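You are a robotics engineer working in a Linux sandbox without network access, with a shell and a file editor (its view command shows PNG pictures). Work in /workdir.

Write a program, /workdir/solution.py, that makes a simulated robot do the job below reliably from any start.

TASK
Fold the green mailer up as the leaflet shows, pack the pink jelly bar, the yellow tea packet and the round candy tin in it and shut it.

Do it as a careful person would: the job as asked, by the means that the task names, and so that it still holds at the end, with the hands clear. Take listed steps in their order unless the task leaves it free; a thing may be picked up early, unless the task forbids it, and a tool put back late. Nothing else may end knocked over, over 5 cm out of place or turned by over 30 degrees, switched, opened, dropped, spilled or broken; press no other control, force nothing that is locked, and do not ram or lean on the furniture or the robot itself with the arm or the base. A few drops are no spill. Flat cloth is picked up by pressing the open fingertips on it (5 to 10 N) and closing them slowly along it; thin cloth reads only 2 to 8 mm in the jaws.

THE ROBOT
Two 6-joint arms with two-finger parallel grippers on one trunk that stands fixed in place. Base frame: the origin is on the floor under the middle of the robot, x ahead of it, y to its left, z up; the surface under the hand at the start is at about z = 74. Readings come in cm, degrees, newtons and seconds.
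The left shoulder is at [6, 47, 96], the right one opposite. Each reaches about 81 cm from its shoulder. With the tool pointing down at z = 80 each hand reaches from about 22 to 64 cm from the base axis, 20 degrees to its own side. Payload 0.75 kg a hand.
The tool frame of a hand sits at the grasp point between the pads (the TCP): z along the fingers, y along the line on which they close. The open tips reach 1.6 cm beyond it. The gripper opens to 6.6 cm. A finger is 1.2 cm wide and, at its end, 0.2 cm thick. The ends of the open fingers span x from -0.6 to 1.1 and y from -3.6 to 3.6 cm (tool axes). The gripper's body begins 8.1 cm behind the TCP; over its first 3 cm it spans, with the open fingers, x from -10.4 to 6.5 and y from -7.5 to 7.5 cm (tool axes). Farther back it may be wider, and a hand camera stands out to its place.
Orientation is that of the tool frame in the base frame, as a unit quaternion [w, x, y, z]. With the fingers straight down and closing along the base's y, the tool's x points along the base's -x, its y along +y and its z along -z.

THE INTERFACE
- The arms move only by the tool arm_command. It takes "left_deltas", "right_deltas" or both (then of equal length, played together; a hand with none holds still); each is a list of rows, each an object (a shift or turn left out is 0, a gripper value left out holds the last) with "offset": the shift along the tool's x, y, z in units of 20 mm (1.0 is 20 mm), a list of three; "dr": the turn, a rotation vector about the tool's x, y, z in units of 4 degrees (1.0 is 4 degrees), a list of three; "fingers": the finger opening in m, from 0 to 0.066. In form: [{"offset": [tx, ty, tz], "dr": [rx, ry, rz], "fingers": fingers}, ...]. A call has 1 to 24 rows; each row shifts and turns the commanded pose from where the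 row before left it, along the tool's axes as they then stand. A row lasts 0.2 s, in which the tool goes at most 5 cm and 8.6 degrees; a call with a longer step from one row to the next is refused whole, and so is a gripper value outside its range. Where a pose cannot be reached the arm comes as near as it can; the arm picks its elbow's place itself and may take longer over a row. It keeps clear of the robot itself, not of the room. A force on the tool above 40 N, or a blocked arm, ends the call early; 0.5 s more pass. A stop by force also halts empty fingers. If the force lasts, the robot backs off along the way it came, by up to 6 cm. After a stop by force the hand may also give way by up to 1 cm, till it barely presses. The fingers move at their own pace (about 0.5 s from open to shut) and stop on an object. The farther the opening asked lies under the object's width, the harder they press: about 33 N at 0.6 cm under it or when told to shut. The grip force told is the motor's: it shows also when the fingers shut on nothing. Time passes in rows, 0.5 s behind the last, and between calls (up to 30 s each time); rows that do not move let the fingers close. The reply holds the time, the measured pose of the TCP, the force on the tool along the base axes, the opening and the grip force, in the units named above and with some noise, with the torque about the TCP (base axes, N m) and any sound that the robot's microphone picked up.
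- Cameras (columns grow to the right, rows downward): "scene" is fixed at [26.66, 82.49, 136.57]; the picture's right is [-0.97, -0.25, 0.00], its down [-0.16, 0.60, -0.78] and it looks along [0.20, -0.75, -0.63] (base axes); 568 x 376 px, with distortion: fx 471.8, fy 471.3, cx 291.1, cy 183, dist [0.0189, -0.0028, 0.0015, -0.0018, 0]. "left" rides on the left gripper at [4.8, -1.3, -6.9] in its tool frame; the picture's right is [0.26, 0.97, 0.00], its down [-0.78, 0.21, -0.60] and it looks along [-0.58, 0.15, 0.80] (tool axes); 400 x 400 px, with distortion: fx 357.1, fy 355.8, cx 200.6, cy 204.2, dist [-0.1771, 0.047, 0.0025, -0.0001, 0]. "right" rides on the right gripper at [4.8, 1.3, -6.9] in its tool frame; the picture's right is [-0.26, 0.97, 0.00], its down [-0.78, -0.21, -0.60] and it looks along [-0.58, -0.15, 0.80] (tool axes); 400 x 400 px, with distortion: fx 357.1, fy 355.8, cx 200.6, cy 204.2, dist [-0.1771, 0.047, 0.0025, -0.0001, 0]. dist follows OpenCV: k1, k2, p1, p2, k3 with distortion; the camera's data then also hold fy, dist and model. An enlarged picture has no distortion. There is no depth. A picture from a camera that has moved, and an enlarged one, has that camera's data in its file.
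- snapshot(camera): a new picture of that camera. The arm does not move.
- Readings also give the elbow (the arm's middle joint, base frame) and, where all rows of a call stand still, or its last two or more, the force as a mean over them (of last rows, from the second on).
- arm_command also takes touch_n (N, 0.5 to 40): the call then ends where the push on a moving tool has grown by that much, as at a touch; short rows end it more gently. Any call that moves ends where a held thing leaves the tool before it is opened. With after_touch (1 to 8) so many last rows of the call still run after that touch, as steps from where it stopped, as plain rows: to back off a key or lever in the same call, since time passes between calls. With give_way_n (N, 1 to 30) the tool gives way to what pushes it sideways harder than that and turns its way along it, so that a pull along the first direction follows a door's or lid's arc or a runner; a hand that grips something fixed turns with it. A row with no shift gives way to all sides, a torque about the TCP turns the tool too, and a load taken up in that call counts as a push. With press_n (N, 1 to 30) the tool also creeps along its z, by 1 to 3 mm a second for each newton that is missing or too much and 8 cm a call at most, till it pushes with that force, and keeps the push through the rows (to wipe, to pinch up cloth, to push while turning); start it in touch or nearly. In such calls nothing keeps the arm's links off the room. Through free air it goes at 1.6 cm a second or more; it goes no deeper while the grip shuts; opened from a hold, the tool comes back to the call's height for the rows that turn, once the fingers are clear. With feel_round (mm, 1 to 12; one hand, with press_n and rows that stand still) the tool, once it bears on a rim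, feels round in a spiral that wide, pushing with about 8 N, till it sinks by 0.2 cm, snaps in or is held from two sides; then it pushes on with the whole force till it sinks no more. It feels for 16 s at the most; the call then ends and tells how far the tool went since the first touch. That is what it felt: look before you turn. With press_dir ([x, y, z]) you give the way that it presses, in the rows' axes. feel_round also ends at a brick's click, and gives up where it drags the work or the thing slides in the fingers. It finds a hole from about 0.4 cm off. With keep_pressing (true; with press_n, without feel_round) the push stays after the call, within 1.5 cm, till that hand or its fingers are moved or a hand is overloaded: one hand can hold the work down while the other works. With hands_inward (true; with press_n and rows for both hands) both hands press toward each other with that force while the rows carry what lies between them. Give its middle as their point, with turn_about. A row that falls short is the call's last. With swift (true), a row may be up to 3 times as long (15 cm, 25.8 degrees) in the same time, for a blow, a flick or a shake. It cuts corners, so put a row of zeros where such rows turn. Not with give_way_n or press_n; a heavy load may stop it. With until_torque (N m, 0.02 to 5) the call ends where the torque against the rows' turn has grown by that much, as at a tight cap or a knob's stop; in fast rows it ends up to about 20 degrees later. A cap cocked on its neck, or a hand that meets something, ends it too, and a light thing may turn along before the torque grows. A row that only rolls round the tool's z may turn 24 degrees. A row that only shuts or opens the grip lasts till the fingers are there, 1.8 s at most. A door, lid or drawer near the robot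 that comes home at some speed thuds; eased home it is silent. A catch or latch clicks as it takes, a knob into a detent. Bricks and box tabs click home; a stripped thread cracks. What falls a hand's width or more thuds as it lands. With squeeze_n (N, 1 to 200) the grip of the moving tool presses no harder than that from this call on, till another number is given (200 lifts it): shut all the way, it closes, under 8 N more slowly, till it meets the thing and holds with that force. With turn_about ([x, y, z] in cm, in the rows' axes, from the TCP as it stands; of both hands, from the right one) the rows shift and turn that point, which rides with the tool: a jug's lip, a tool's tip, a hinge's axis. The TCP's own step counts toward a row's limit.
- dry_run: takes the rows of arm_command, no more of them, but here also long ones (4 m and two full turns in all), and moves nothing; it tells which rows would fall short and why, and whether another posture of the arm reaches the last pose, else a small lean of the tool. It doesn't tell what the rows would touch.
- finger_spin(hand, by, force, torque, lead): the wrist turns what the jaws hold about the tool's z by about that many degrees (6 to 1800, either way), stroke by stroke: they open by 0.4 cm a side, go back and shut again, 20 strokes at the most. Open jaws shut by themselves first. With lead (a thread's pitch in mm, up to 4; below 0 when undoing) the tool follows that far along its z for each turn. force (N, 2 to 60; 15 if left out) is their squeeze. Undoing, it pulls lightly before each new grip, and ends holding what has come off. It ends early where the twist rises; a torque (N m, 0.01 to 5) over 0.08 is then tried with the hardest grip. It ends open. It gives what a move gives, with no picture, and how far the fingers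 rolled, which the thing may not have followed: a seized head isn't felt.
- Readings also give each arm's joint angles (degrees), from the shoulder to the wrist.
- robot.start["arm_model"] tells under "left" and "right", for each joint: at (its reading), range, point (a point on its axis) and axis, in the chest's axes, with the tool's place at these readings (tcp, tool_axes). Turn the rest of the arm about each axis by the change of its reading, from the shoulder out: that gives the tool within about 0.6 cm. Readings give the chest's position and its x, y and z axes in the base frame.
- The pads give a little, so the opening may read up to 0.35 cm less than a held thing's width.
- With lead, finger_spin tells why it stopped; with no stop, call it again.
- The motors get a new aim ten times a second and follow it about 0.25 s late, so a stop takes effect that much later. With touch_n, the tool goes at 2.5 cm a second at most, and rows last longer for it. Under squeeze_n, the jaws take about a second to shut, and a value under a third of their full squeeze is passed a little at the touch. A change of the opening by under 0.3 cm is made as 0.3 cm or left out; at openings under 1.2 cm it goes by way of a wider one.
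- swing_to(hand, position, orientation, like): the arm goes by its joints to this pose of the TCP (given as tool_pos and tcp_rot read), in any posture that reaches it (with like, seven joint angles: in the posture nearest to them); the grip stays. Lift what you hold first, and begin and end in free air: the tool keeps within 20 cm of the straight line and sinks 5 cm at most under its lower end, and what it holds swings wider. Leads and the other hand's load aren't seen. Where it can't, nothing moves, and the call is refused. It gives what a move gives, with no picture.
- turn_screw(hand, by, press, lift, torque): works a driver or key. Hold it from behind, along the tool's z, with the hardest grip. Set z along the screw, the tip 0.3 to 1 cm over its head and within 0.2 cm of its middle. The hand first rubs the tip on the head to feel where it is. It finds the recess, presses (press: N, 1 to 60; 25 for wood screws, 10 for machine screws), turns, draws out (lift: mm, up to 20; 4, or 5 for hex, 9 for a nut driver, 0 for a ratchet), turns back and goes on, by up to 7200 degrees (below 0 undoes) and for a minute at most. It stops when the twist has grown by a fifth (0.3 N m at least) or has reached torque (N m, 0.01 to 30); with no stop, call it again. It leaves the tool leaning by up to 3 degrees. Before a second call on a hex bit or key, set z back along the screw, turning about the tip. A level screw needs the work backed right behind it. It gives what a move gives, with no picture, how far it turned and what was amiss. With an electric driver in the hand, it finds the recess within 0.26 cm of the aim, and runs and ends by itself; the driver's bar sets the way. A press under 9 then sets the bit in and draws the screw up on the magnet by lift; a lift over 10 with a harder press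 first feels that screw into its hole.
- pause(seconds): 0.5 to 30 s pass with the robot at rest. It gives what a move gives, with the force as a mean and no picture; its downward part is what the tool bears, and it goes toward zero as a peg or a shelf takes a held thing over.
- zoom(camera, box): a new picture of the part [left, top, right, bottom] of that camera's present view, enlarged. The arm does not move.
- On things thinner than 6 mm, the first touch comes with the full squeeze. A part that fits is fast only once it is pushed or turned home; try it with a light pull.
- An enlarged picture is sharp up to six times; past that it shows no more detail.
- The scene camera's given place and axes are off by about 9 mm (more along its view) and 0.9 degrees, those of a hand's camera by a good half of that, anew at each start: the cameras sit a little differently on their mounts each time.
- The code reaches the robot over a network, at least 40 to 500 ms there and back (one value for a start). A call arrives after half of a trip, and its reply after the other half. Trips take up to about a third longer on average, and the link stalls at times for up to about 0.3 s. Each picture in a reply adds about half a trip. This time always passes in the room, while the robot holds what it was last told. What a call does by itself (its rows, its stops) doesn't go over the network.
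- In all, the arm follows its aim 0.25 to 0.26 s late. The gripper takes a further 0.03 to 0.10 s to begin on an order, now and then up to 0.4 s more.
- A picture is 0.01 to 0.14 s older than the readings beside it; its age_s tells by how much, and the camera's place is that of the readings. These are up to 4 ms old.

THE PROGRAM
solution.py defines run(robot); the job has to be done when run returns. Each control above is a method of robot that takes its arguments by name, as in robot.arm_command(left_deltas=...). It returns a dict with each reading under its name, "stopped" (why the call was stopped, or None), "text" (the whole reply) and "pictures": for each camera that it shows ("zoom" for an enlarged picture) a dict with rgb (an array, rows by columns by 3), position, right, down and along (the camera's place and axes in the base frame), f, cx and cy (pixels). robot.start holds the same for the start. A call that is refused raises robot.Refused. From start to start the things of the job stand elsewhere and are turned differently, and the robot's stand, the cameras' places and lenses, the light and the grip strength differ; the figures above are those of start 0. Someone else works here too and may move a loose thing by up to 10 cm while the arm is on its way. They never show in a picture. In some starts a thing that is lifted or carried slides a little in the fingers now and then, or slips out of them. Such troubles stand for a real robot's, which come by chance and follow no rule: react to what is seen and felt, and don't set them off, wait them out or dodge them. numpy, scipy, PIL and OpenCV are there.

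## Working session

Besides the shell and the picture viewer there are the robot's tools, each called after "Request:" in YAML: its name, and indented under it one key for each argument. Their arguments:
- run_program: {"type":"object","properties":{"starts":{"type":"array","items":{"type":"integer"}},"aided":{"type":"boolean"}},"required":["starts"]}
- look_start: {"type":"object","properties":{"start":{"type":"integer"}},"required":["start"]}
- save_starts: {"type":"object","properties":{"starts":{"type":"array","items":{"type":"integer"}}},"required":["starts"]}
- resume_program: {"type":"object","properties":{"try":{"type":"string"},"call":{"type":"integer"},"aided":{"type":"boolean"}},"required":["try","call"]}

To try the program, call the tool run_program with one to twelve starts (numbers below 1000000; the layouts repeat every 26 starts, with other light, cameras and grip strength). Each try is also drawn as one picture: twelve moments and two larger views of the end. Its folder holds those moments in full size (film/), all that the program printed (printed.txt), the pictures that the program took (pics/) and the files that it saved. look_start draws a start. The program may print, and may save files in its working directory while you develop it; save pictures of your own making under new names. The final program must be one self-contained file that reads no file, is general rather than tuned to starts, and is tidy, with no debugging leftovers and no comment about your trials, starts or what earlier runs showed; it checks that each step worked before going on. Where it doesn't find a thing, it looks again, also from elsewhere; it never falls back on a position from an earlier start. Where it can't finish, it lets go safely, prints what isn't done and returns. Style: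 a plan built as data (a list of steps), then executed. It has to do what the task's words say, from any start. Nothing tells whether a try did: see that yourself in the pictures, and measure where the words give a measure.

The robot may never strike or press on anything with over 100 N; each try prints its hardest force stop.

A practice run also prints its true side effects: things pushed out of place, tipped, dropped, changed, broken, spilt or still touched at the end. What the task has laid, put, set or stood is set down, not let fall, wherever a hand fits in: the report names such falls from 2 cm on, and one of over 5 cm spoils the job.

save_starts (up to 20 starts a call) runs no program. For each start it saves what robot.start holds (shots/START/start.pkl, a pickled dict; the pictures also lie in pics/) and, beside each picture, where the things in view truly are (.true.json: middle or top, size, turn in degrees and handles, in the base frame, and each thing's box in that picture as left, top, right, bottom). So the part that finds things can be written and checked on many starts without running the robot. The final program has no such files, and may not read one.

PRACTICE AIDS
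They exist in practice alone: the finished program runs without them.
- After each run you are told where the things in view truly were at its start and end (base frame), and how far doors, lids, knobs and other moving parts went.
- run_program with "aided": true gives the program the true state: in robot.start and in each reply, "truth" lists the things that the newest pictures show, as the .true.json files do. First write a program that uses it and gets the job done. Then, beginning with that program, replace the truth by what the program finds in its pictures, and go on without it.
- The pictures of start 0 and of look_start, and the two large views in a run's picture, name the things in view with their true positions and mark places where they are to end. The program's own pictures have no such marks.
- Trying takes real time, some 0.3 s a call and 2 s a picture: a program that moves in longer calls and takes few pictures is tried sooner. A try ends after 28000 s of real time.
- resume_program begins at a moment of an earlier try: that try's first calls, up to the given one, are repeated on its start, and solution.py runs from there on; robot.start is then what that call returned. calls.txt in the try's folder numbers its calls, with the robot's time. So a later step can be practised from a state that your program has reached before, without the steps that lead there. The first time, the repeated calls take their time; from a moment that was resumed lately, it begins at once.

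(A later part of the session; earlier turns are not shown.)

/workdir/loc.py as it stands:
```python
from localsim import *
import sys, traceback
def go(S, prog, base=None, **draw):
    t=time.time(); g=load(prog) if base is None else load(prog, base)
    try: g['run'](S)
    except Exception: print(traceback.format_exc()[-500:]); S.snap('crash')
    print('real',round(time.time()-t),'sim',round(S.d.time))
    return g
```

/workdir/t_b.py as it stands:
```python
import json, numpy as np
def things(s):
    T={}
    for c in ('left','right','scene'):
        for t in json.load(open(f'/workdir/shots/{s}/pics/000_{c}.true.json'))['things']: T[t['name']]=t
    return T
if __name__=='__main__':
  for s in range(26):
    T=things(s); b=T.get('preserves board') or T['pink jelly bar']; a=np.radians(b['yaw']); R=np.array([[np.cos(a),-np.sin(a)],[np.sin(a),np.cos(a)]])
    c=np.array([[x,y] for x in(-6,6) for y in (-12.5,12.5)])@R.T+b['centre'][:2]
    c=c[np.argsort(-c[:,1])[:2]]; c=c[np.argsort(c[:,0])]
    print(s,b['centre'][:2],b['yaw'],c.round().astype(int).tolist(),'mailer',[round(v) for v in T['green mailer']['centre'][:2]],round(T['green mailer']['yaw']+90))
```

```bash
cd /workdir && wc -l localsim.py && grep -n "def \|^class \|^LOCKED" localsim.py && sed -n '/def __init__/,/def /p' localsim.py | head -70; cat rep.py; cat t_room2.py | head -50
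```

```text
283 localsim.py
15:def f3(v): return ' '.join(f'{x:.6g}' for x in np.ravel(v))
16:def quat(R): x, y, z, w = Rotation.from_matrix(R).as_quat(); return [w, x, y, z]
17:def crease_len(n):
20:def restof(m): return np.interp(m, [0, 16, 40, 96, 138, 180], [0, 0, 17, 47, 74, 100])
22:class Refused(Exception): pass
24:class Sim:
26:    def __init__(self, start, pose=None, folds=None, offsets=None, verbose=False, **par):
36:        def mesh(name, pts, extra):
39:        def panel(n):
49:        def arm(h):
53:            def J(k, ax): return f'<joint name="{h}{k}" axis="{ax}" armature="{[.2, .395, .383, .05, .05, .02][k]}" damping="{KV[k]}" solreffriction="0.005 1" solimpfriction="0.99 0.999 0.001"/>'
66:        def thing(name, c, yaw, pts, mass):
103:    def creases(self):
114:    def latch(self):
134:    def advance(self, seconds, path=None):
165:    def snap(self, tag=''): self.frames.append((f'{self.d.time:.1f} {tag}', self.d.xpos.copy(), self.d.xmat.copy()))
166:    def body(self, n): b = self.d.body(n); return frame(b.xmat.reshape(3, 3).copy(), b.xpos * 100)
167:    def width(self, h): return sum(self.d.qpos[self.m.joint(f'{h}f{i}').qposadr[0]] for i in (0, 1)) * 100
168:    def folds(self): return dict(zip(NAMES[1:], np.degrees(self.d.qpos[self.hq])))
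169:    def rawforce(self, h):
176:    def force(self, h): return self.filt[h]
178:    def truth(self):
187:    def reply(self, stopped=None, text=''):
197:    def blocked(self, h, T, w):
206:    def arm_command(self, left_deltas=None, right_deltas=None, squeeze_n=None, **kw):
230:    def swing_to(self, hand, position, orientation, like=None):
237:    def pause(self, seconds): self.advance(seconds); return self.reply()
238:    def zoom(self, camera, box): self.snap('zoom'); return self.reply()
239:    def snapshot(self, camera): return self.reply()
241:    def draw(self, frames=None, views=((200, 35),), centre=None, span=34, size=(330, 260), cols=None, path='/workdir/v/a.png'):
274:def LOCKED(*sides):
279:def load(name, base=('arm', 'model', 'motion', 'cell', 'vision', 'look', 'dev')):
    def __init__(self, start, pose=None, folds=None, offsets=None, verbose=False, **par):
        self.par = P = dict(PAR, **par); self.verbose = verbose
        st = pickle.load(open(f'/workdir/shots/{start}/start.pkl', 'rb')); self.st = st
        T = {}
        for c in ('left', 'right', 'scene'):
            for t in json.load(open(f'/workdir/shots/{start}/pics/000_{c}.true.json'))['things']: T[t['name']] = t
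        m = T['green mailer']; pose = pose or (*m['centre'][:2], m['yaw'] + 90)
        self.kin = {h: Kinematics(h, st) for h in HANDS}
        self.offsets = offsets or {h: np.zeros(6) for h in HANDS}
        meshes = []; self.hull = {}
        def mesh(name, pts, extra):
from devlib import *
def shots(run):
    out=[]
    with open(glob.glob(f'/workdir/runs/{run}/shots.pkl')[0],'rb') as f:
        while True:
            try: out.append(pickle.load(f))
            except EOFError: return out
class Fake:
    Refused=Exception
    def __init__(s,run): s.start=pickle.load(open(glob.glob(f'/workdir/runs/{run}/start.pkl')[0],'rb'))
    def snapshot(s,camera): return s.r
def replay(c,e):
    n,cam,r=e; c.robot.r=r; c.arms.take(r); return c.shot(cam)
RUNS=['058_start6']+[f'059_start{s}' for s in (0,1,3,7,14,17,25)]
from loc import *
from t_b import things
S=Sim(6,pose=(38,19,5)); g=load('ops'); globals().update(g)
c=Lab(S,6)
for h in HANDS: c.arms[h].offset[:]=0
LAY={}
for lay in range(26):
    t=things(lay); m=t['green mailer']; b=t.get('preserves board') or t['pink jelly bar']
    B=standing((*m['centre'][:2],m['yaw']+90)); x=apply(B,np.vstack(list(CARD_POINTS.values())))[:,0]
    LAY[lay]=(frame(rz(np.radians(b['yaw'])),(*b['centre'][:2],74)),x.min(),max(59,x.max()))
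def survey(name,moves,folds,heads=range(-60,61,10),lays=(6,17,3,12,13,23,24,25),xs=np.arange(25,50,1.5),ys=range(0,32,2)):
    c.folds=folds
    places=np.array(list(product(xs,ys,heads)),float)
    c.board,c.table_x,c.leaflet_x=frame(p=(0,-200,74)),0,70
    places=places[c.room(moves,places)>-2.5]
    out=[]
    for lay in lays:
        c.board,c.table_x,c.leaflet_x=LAY[lay]
        if not len(places): break
        r=c.room(moves,places); k=np.argmax(r); d=c.room(moves,places[k][None],True)
        out.append(f"{lay}: {r[k]:.1f} {places[k].astype(int).tolist()} {[n for n,v in d.items() if v[0]<r[k]+.7] if r[k]<1.5 else ''}".replace("'",'').replace(' ',''))
    print(name,' | '.join(out))
if __name__=='__main__':
    for lay,(B,tx,lx) in LAY.items():
        P=apply(B,cuboid((-6,6),(-12.5,12.5),[0])); P=P[np.argsort(-P[:,1])[:2],:2]
        print(lay,P.round().astype(int).tolist(),round(tx),end='; ')
    print()
    L={'front':89,'back':89,'left front ear':90,'left back ear':90,'left outer':90,'left top':90,'left inner':90}
    survey('R ears',pinch('left',front_grip('left',5.5,46,88))+fold_back_ear('right',88)+fold_front_ear('right',88),L)
    L.update({'right front ear':80,'right back ear':80})
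    H=front_grip('left',0,0,90)
    survey('L rock right',pinch('left',H)+rock('left',H,-1),L)
    L['right outer']=17
    survey('R strip sweep',roll_strip('right')[:2],L)
    survey('R strip roll',roll_strip('right'),L)
```

```bash
cd /workdir && sed -n 176,240p localsim.py; sed -n 274,283p localsim.py; for n in 13 14 15 16 19 20; do echo "#### x_$n"; cat src/x_$n.py; done; grep -n "def bring" -A14 old/src_ctx11/cell.py
```

```text
    def force(self, h): return self.filt[h]

    def truth(self):
        F = self.body('floor'); yaw = np.degrees(np.arctan2(F[1, 0], F[0, 0])); f = self.folds()
        out = [{'name': 'green mailer', 'centre': np.round(apply(F, [0, 0, .15]), 2).tolist(), 'yaw': round(yaw - 90, 1), 'tilt': int(np.degrees(np.arccos(min(F[2, 2], 1))))}]
        for n in NAMES[1:]:
            out.append({'name': 'green mailer ' + TRUTHNAME[n], 'now': f[n], 'pivot': apply(self.body(n), [*PANELS[n][1], .15]).tolist()})
        for n in list(ITEMS) + ['preserves board']:
            T = self.body(n); out.append({'name': n, 'centre': T[:3, 3].round(2).tolist(), 'yaw': np.degrees(np.arctan2(T[1, 0], T[0, 0])), 'size': ITEMS.get(n, (12, 25, .9))})
        return out

    def reply(self, stopped=None, text=''):
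        r = {'time': round(self.d.time, 1), 'stopped': stopped, 'pictures': {}, 'truth': self.truth()}
        for i, h in enumerate(HANDS):
            K = self.kin[h]; q = self.d.qpos[self.jq[h]] - self.offsets[h]; T = K.pose(q)
            r.update({h + '_tool_pos': T[:3, 3].tolist(), h + '_tcp_rot': quat(T[:3, :3]), h + '_joint angles': np.insert(np.degrees(q) * K.sense, 2, 0).tolist(),
                      h + '_gripper_width': round(max(self.width(h), 0), 2), h + '_force': self.force(h).tolist(), h + '_gripper_force': max(-self.d.actuator_force[12 + i] / 2, 0)})
        r['text'] = text + ' '.join('sound: a click' for _ in self.clicks); self.clicks = []
        r['touch'] = ' '.join(f'{a}|{b}:{f:.0f}' if f >= 1 else f'{a}|{b}' for (a, b), f in sorted(self.touch.items()) if f > (0.05 if a[1] == '.' else 0.6) and 'preserves board' not in (a, b) or (f > .05 and a[1] == '.') or (f > .05 and (a in NAMES or b in NAMES) and 'preserves board' in (a, b))).replace('left ', 'l').replace('right ', 'r'); self.touch = {}
        return r

    def blocked(self, h, T, w):
        q = self.kin[h].solve(T)
        if q is None: print(h, 'beyond reach'); return True
        if np.abs(q[[3, 5]]).max() > np.radians(175) or q[4] > np.radians(125) or q[1] > np.radians(70): print(h, 'joint limit', np.degrees(q)); return True
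        for n, hull in enumerate(hand_hulls(h, w)):
            p = apply(T, hull); p = (p[:, None] + (p[None] - p[:, None]) * np.linspace(0, 1, 9)[:, None, None, None]).reshape(-1, 3)
            if ((p[:, 0] < 17.8) & (p[:, 2] < 83.8)).any(): print(h, 'keep-out', n, p[p[:, 2] < 83.8][:, 0].min()); return True
        return False

    def arm_command(self, left_deltas=None, right_deltas=None, squeeze_n=None, **kw):
        rows = {h: r for h, r in (('left', left_deltas), ('right', right_deltas)) if r}
        assert all(1 <= len(r) <= 24 for r in rows.values()) and len({len(r) for r in rows.values()}) == 1
        self.advance(0.16)
        for h in rows:
            if squeeze_n: self.squeeze[h] = squeeze_n
        text = ''
        for k in range(len(next(iter(rows.values())))):
            path = {}; still = True
            for h in rows:
                r = rows[h][k]; o = np.array(r.get('offset', [0, 0, 0])) * 2.; dr = np.array(r.get('dr', [0, 0, 0])) * 4.
                if np.linalg.norm(o) > 5.01 or np.linalg.norm(dr) > (24.01 if np.abs(dr[:2]).max() < 1e-6 and not o.any() else 8.61) or not 0 <= r.get('fingers', 0) <= .066: raise Refused('step')
                T = self.aim[h] @ frame(rot(np.radians(dr)), o); w = r.get('fingers', self.wgoal[h] / 100) * 100
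                if self.blocked(h, T, w): text = f'{h} hand out of reach: row {k + 1}'; break
                still &= not (o.any() or dr.any()) and w != self.wgoal[h]
                self.aim[h] = T; self.wgoal[h] = w; path[h] = self.kin[h].solve(T)
            if text: break
            self.advance(0.8 if still else 0.2, path)
            if max(np.linalg.norm(self.force(h)) for h in rows) > 48 and k > 0:
                for h in rows: self.goal[h] = self.d.qpos[self.jq[h]] - self.offsets[h]; self.aim[h] = self.kin[h].pose(self.goal[h])
                self.advance(0.5); return self.reply('force above 40 N')
        self.advance(0.66)
        return self.reply(None, text)

    def swing_to(self, hand, position, orientation, like=None):
        w, x, y, z = orientation; T = frame(Rotation.from_quat([x, y, z, w]).as_matrix(), position)
        if self.blocked(hand, T, self.wgoal[hand]): raise Refused('swing')
        q = self.kin[hand].solve(T); self.aim[hand] = T
        self.advance(max(1.0, np.abs(q - self.goal[hand]).max() * 1.2), {hand: q}); self.advance(0.8)
        return self.reply()

    def pause(self, seconds): self.advance(seconds); return self.reply()
    def zoom(self, camera, box): self.snap('zoom'); return self.reply()
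    def snapshot(self, camera): return self.reply()

def LOCKED(*sides):
    f = {'front': (89, 160), 'back': (89, 140)}
    for s in sides: f.update({s + ' front ear': (90, 150), s + ' back ear': (90, 150), s + ' outer': (90, 90), s + ' top': (90, 90), s + ' inner': (90, 110)})
    return f

def load(name, base=('arm', 'model', 'motion', 'cell', 'vision', 'look', 'dev')):
    g = {}
    exec(compile(''.join(open(f'/workdir/src/{n}.py').read() for n in list(base) + name.split()), 'prog', 'exec'), g)
    g['say'] = lambda *a: print(*a); g['LOCAL'] = True
    return g
#### x_13
def run(robot):
    c = Lab(robot, 6, ('033_start6', 105))
    G = front_grip('right', 5.5, 46, 83)
    def at(y, z, opening, push=0):
        return key((-0.3, y, z), -174, (-4, 0), opening, 1, (0, 0, -push))
    c.follow('left', [at(6.2, 3.3, 2.8), at(7.3, 3.4, 1.3)], step=0.8)
    c.follow('left', [at(7.45, 3.4, 0.8)] * 3)
    for z in (2.8, 2.2, 1.6, 1.0):
        c.follow('left', [at(7.45, z, 0.8, 8)] * 2, step=0.3)
        if 'click' in c.arms.text: break
    c.follow('left', [at(6.2, 1.9, 3.6), at(6.2, 8, 3.6)], step=2)
    c.park('left'); c.play(let_go('right', G)); c.park('right'); c.zoom()
    r = c.robot.pause(seconds=1); c.log('left')
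#### x_14
def run(robot):
    c = Lab(robot, 6, ('037_start6', 98)); c.look()
    if LOCAL:
        c.park('left'); B = back_grip('right', 64)
        c.play([to('right', drawn_back(B, 8, 4.5)), along('right', [moved(B, opening=4.5), moved(B, opening=2), B, B, B], rest=True)])
    c.play([along('right', [back_grip('right', 82)])]); c.look()
    m = roll_strip('left')[:3]; m[2][1].pop(); c.play(m)
    def astride(y, z, outer_z, outer_y=8.6):
        lean = np.degrees(np.arctan2(z - outer_z, outer_y - y))
        return key((-0.6, y, z), -172 + 0.5 * lean, (-4, lean), np.hypot(z - outer_z, outer_y - y), 1)
    for k in [(4.8, 6.4, 5.0), (5.4, 5.9, 4.8), (5.5, 5.4, 4.6), (5.7, 4.9, 4.3), (6.0, 4.4, 4.1), (6.4, 4.0, 3.8), (6.9, 3.6, 3.5), (7.4, 3.0, 3.0), (7.7, 2.3, 2.3)]:
        c.follow('left', [astride(*k)], step=0.6)
    c.follow('left', [astride(6.2, 2.3, 2.3, 9.8), astride(6.2, 8, 8, 9.8)], step=2)
    if not LOCAL: c.zoom()
#### x_15
def run(robot):
    c = Lab(robot, 6, ('039_start6', 39)); c.look()
    def at(radius, angle, force=0):
        return key(on_wall(-1, radius, angle, 4.5, 0.15), 0, (-5, 32), 0, 0, force * np.array([sin(angle), 0, cos(angle)]))
    c.follow('left', [moved(c.keys['left']), moved(c.keys['left'], 5 * UP), moved(at(5.1, 140), 1.5 * UP), at(5.1, 140)], step=1.5)
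    for a, f in ((148, 8), (155, 11), (162, 14), (168, 17), (174, 19), (178, 21)):
        c.follow('left', [at(5.1, a, f)] * 2, step=1.0)
    c.follow('left', [at(5.1, 150), moved(at(5.1, 140), (-3, 1, 5))], step=2)
    def at(radius, angle):
        return key(on_wall(-1, radius, angle, -5), 90, (-6, -36), 3.5, 1)
    c.follow('right', [at(5.0, 130), at(5.4, 105), at(8, 90)], step=2)
    c.zoom()
#### x_16
def run(robot):
    c = Lab(robot, 6, ('040_start6', 48)); c.look()
    G = front_grip('right')
    c.park('right'); H = front_grip('left', 3, 20, 92)
    c.play(pinch('left', H)); c.drag('left', (32.2, 17, 15)); c.play(let_go('left', H)); c.park('left'); c.look()
    c.play(pinch('right', G)); c.look()
    c.play(under_lid(G) + let_go('right', G) + holding('right', HOLD_BACK, 15, raise_back())); c.look()
    if c.folds['back'] < 30: return
    c.play(pinch('right', G)); c.drag('right', (35, 18, -10)); c.play(let_go('right', G)); c.look()
    c.play(holding('right', HOLD_STRIP, 16, crease_back(c.folds['back']))); c.look()
    if c.folds['back'] < 60: return
    G = front_grip('right', 5.5, 46, 83)
    c.park('left')
    c.play(pinch('right', G)); c.drag('right', (40, 18, 5)); c.look()
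    c.play(fold_back_ear('left') + fold_front_ear('left') + let_go('right', G)); c.park('right'); c.look()
    if min(c.folds['left back ear'], c.folds['left front ear']) < 60: return
    H = front_grip('left', 0, 0, 90)
    c.play(pinch('left', H)); c.drag('left', (42, 13, 0)); c.play(rock('left', H, 1)); c.drag('left', (41, 9, -10))
    c.play(let_go('left', H)); c.park('left'); c.look(); c.zoom()
    if c.folds['left outer'] < 15: return
    B = back_grip('right', c.folds['back'] + 3)
    c.play([to('right', drawn_back(B, 8, 4.5)), along('right', [moved(B, opening=4.5), moved(B, opening=2), B, B, B], rest=True)])
    B = back_grip('right', 85)
    c.play([along('right', [B])]); c.look()
    c.play(roll_strip('left')); c.park('left')
    c.play([along('right', [moved(B, opening=4.5), drawn_back(B, 8, 4.5)])]); c.park('right')
    if not LOCAL: c.zoom(); r = c.robot.pause(seconds=1); c.log('left')
#### x_19
def run(robot):
    c = Lab(robot, 6); c.look()
    out = []
    for hand, y, h in (('left', 7.6, 3), ('left', 20.2, 3), ('left', 14.4, 3), ('left', 3.0, 3)):
        k = key((0.5, y - 1.3, h), 0, (0, 0), OPEN)
        c.travel(hand, k)
        p = c.robot.snapshot(camera=hand)['pictures'][hand]
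        v = View(p); u = v.project(apply(c.box, (0, y if y > 4 else 7.6, 0.3)))
        u = np.clip(u, 90, 310)
        z = c.robot.zoom(camera=hand, box=[int(u[0] - 90), int(u[1] - 90), int(u[0] + 90), int(u[1] + 90)])['pictures']['zoom']
        out.append((p, z, c.box, c.arms[hand].true, c.arms[hand].pose))
    pickle.dump(out, open('pics.pkl', 'wb'))
#### x_20
def run(robot):
    c = Lab(robot, 6, ('046_start6', 132)); c.look()
    G = front_grip('left', 1.5, 35, 89)
    c.play(pinch('left', G)); c.look(); G = c.regrip('left')
    M = open_lid('right'); c.bring('left', M); c.play(M); c.park('right'); c.look()
    M = fold_ear('right', 1, 89, c.folds.get('right back ear', 0)) + fold_ear('right', -1, 89, c.folds.get('right front ear', 0)); c.bring('left', M); c.play(M); c.park('right'); c.look()
    if not LOCAL: c.zoom()
    if min(c.folds['right back ear'], c.folds['right front ear']) < 80: return
    G = c.regrip('left')
    M = rock('left', G, -1, 62); c.bring('left', M); G = c.regrip('left'); c.play(rock('left', G, -1, 62)); c.look(); c.zoom()
    if c.folds['right outer'] < 17: return
    G = c.regrip('left')
    M = raise_strip('right'); c.bring('left', M); c.play(M)
    M = roll_strip('right'); c.bring('left', M + seat_tab('right') + leave_strip('right'), True); c.play(M)
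    for opening in (0.8, 0.7, 0.85):
        c.play(seat_tab('right', opening))
        if 'click' in c.arms.text: break
        c.play([along('right', [astride('right', 7.2, 2, 2, 8.6), astride('right', 7.2, 3.4, 3.4, 8.6)])])
    c.play(leave_strip('right')); c.park('right'); c.look()
    c.play(let_go('left', c.keys['left'])); c.park('left')
    if not LOCAL: c.zoom(); r = c.robot.pause(seconds=1); c.log('left')
289:    def bring(self, hand, moves, followed=False):
290-        """With the hand that grips it, bring the mailer to where these moves have room."""
291-        place = self.spot([to(h, self.keys[h]) for h in (HANDS if followed else [hand])] + moves)
292-        if np.any(place != self.place()):
293-            self.drag(hand, place, followed)
294-        self.look()
```

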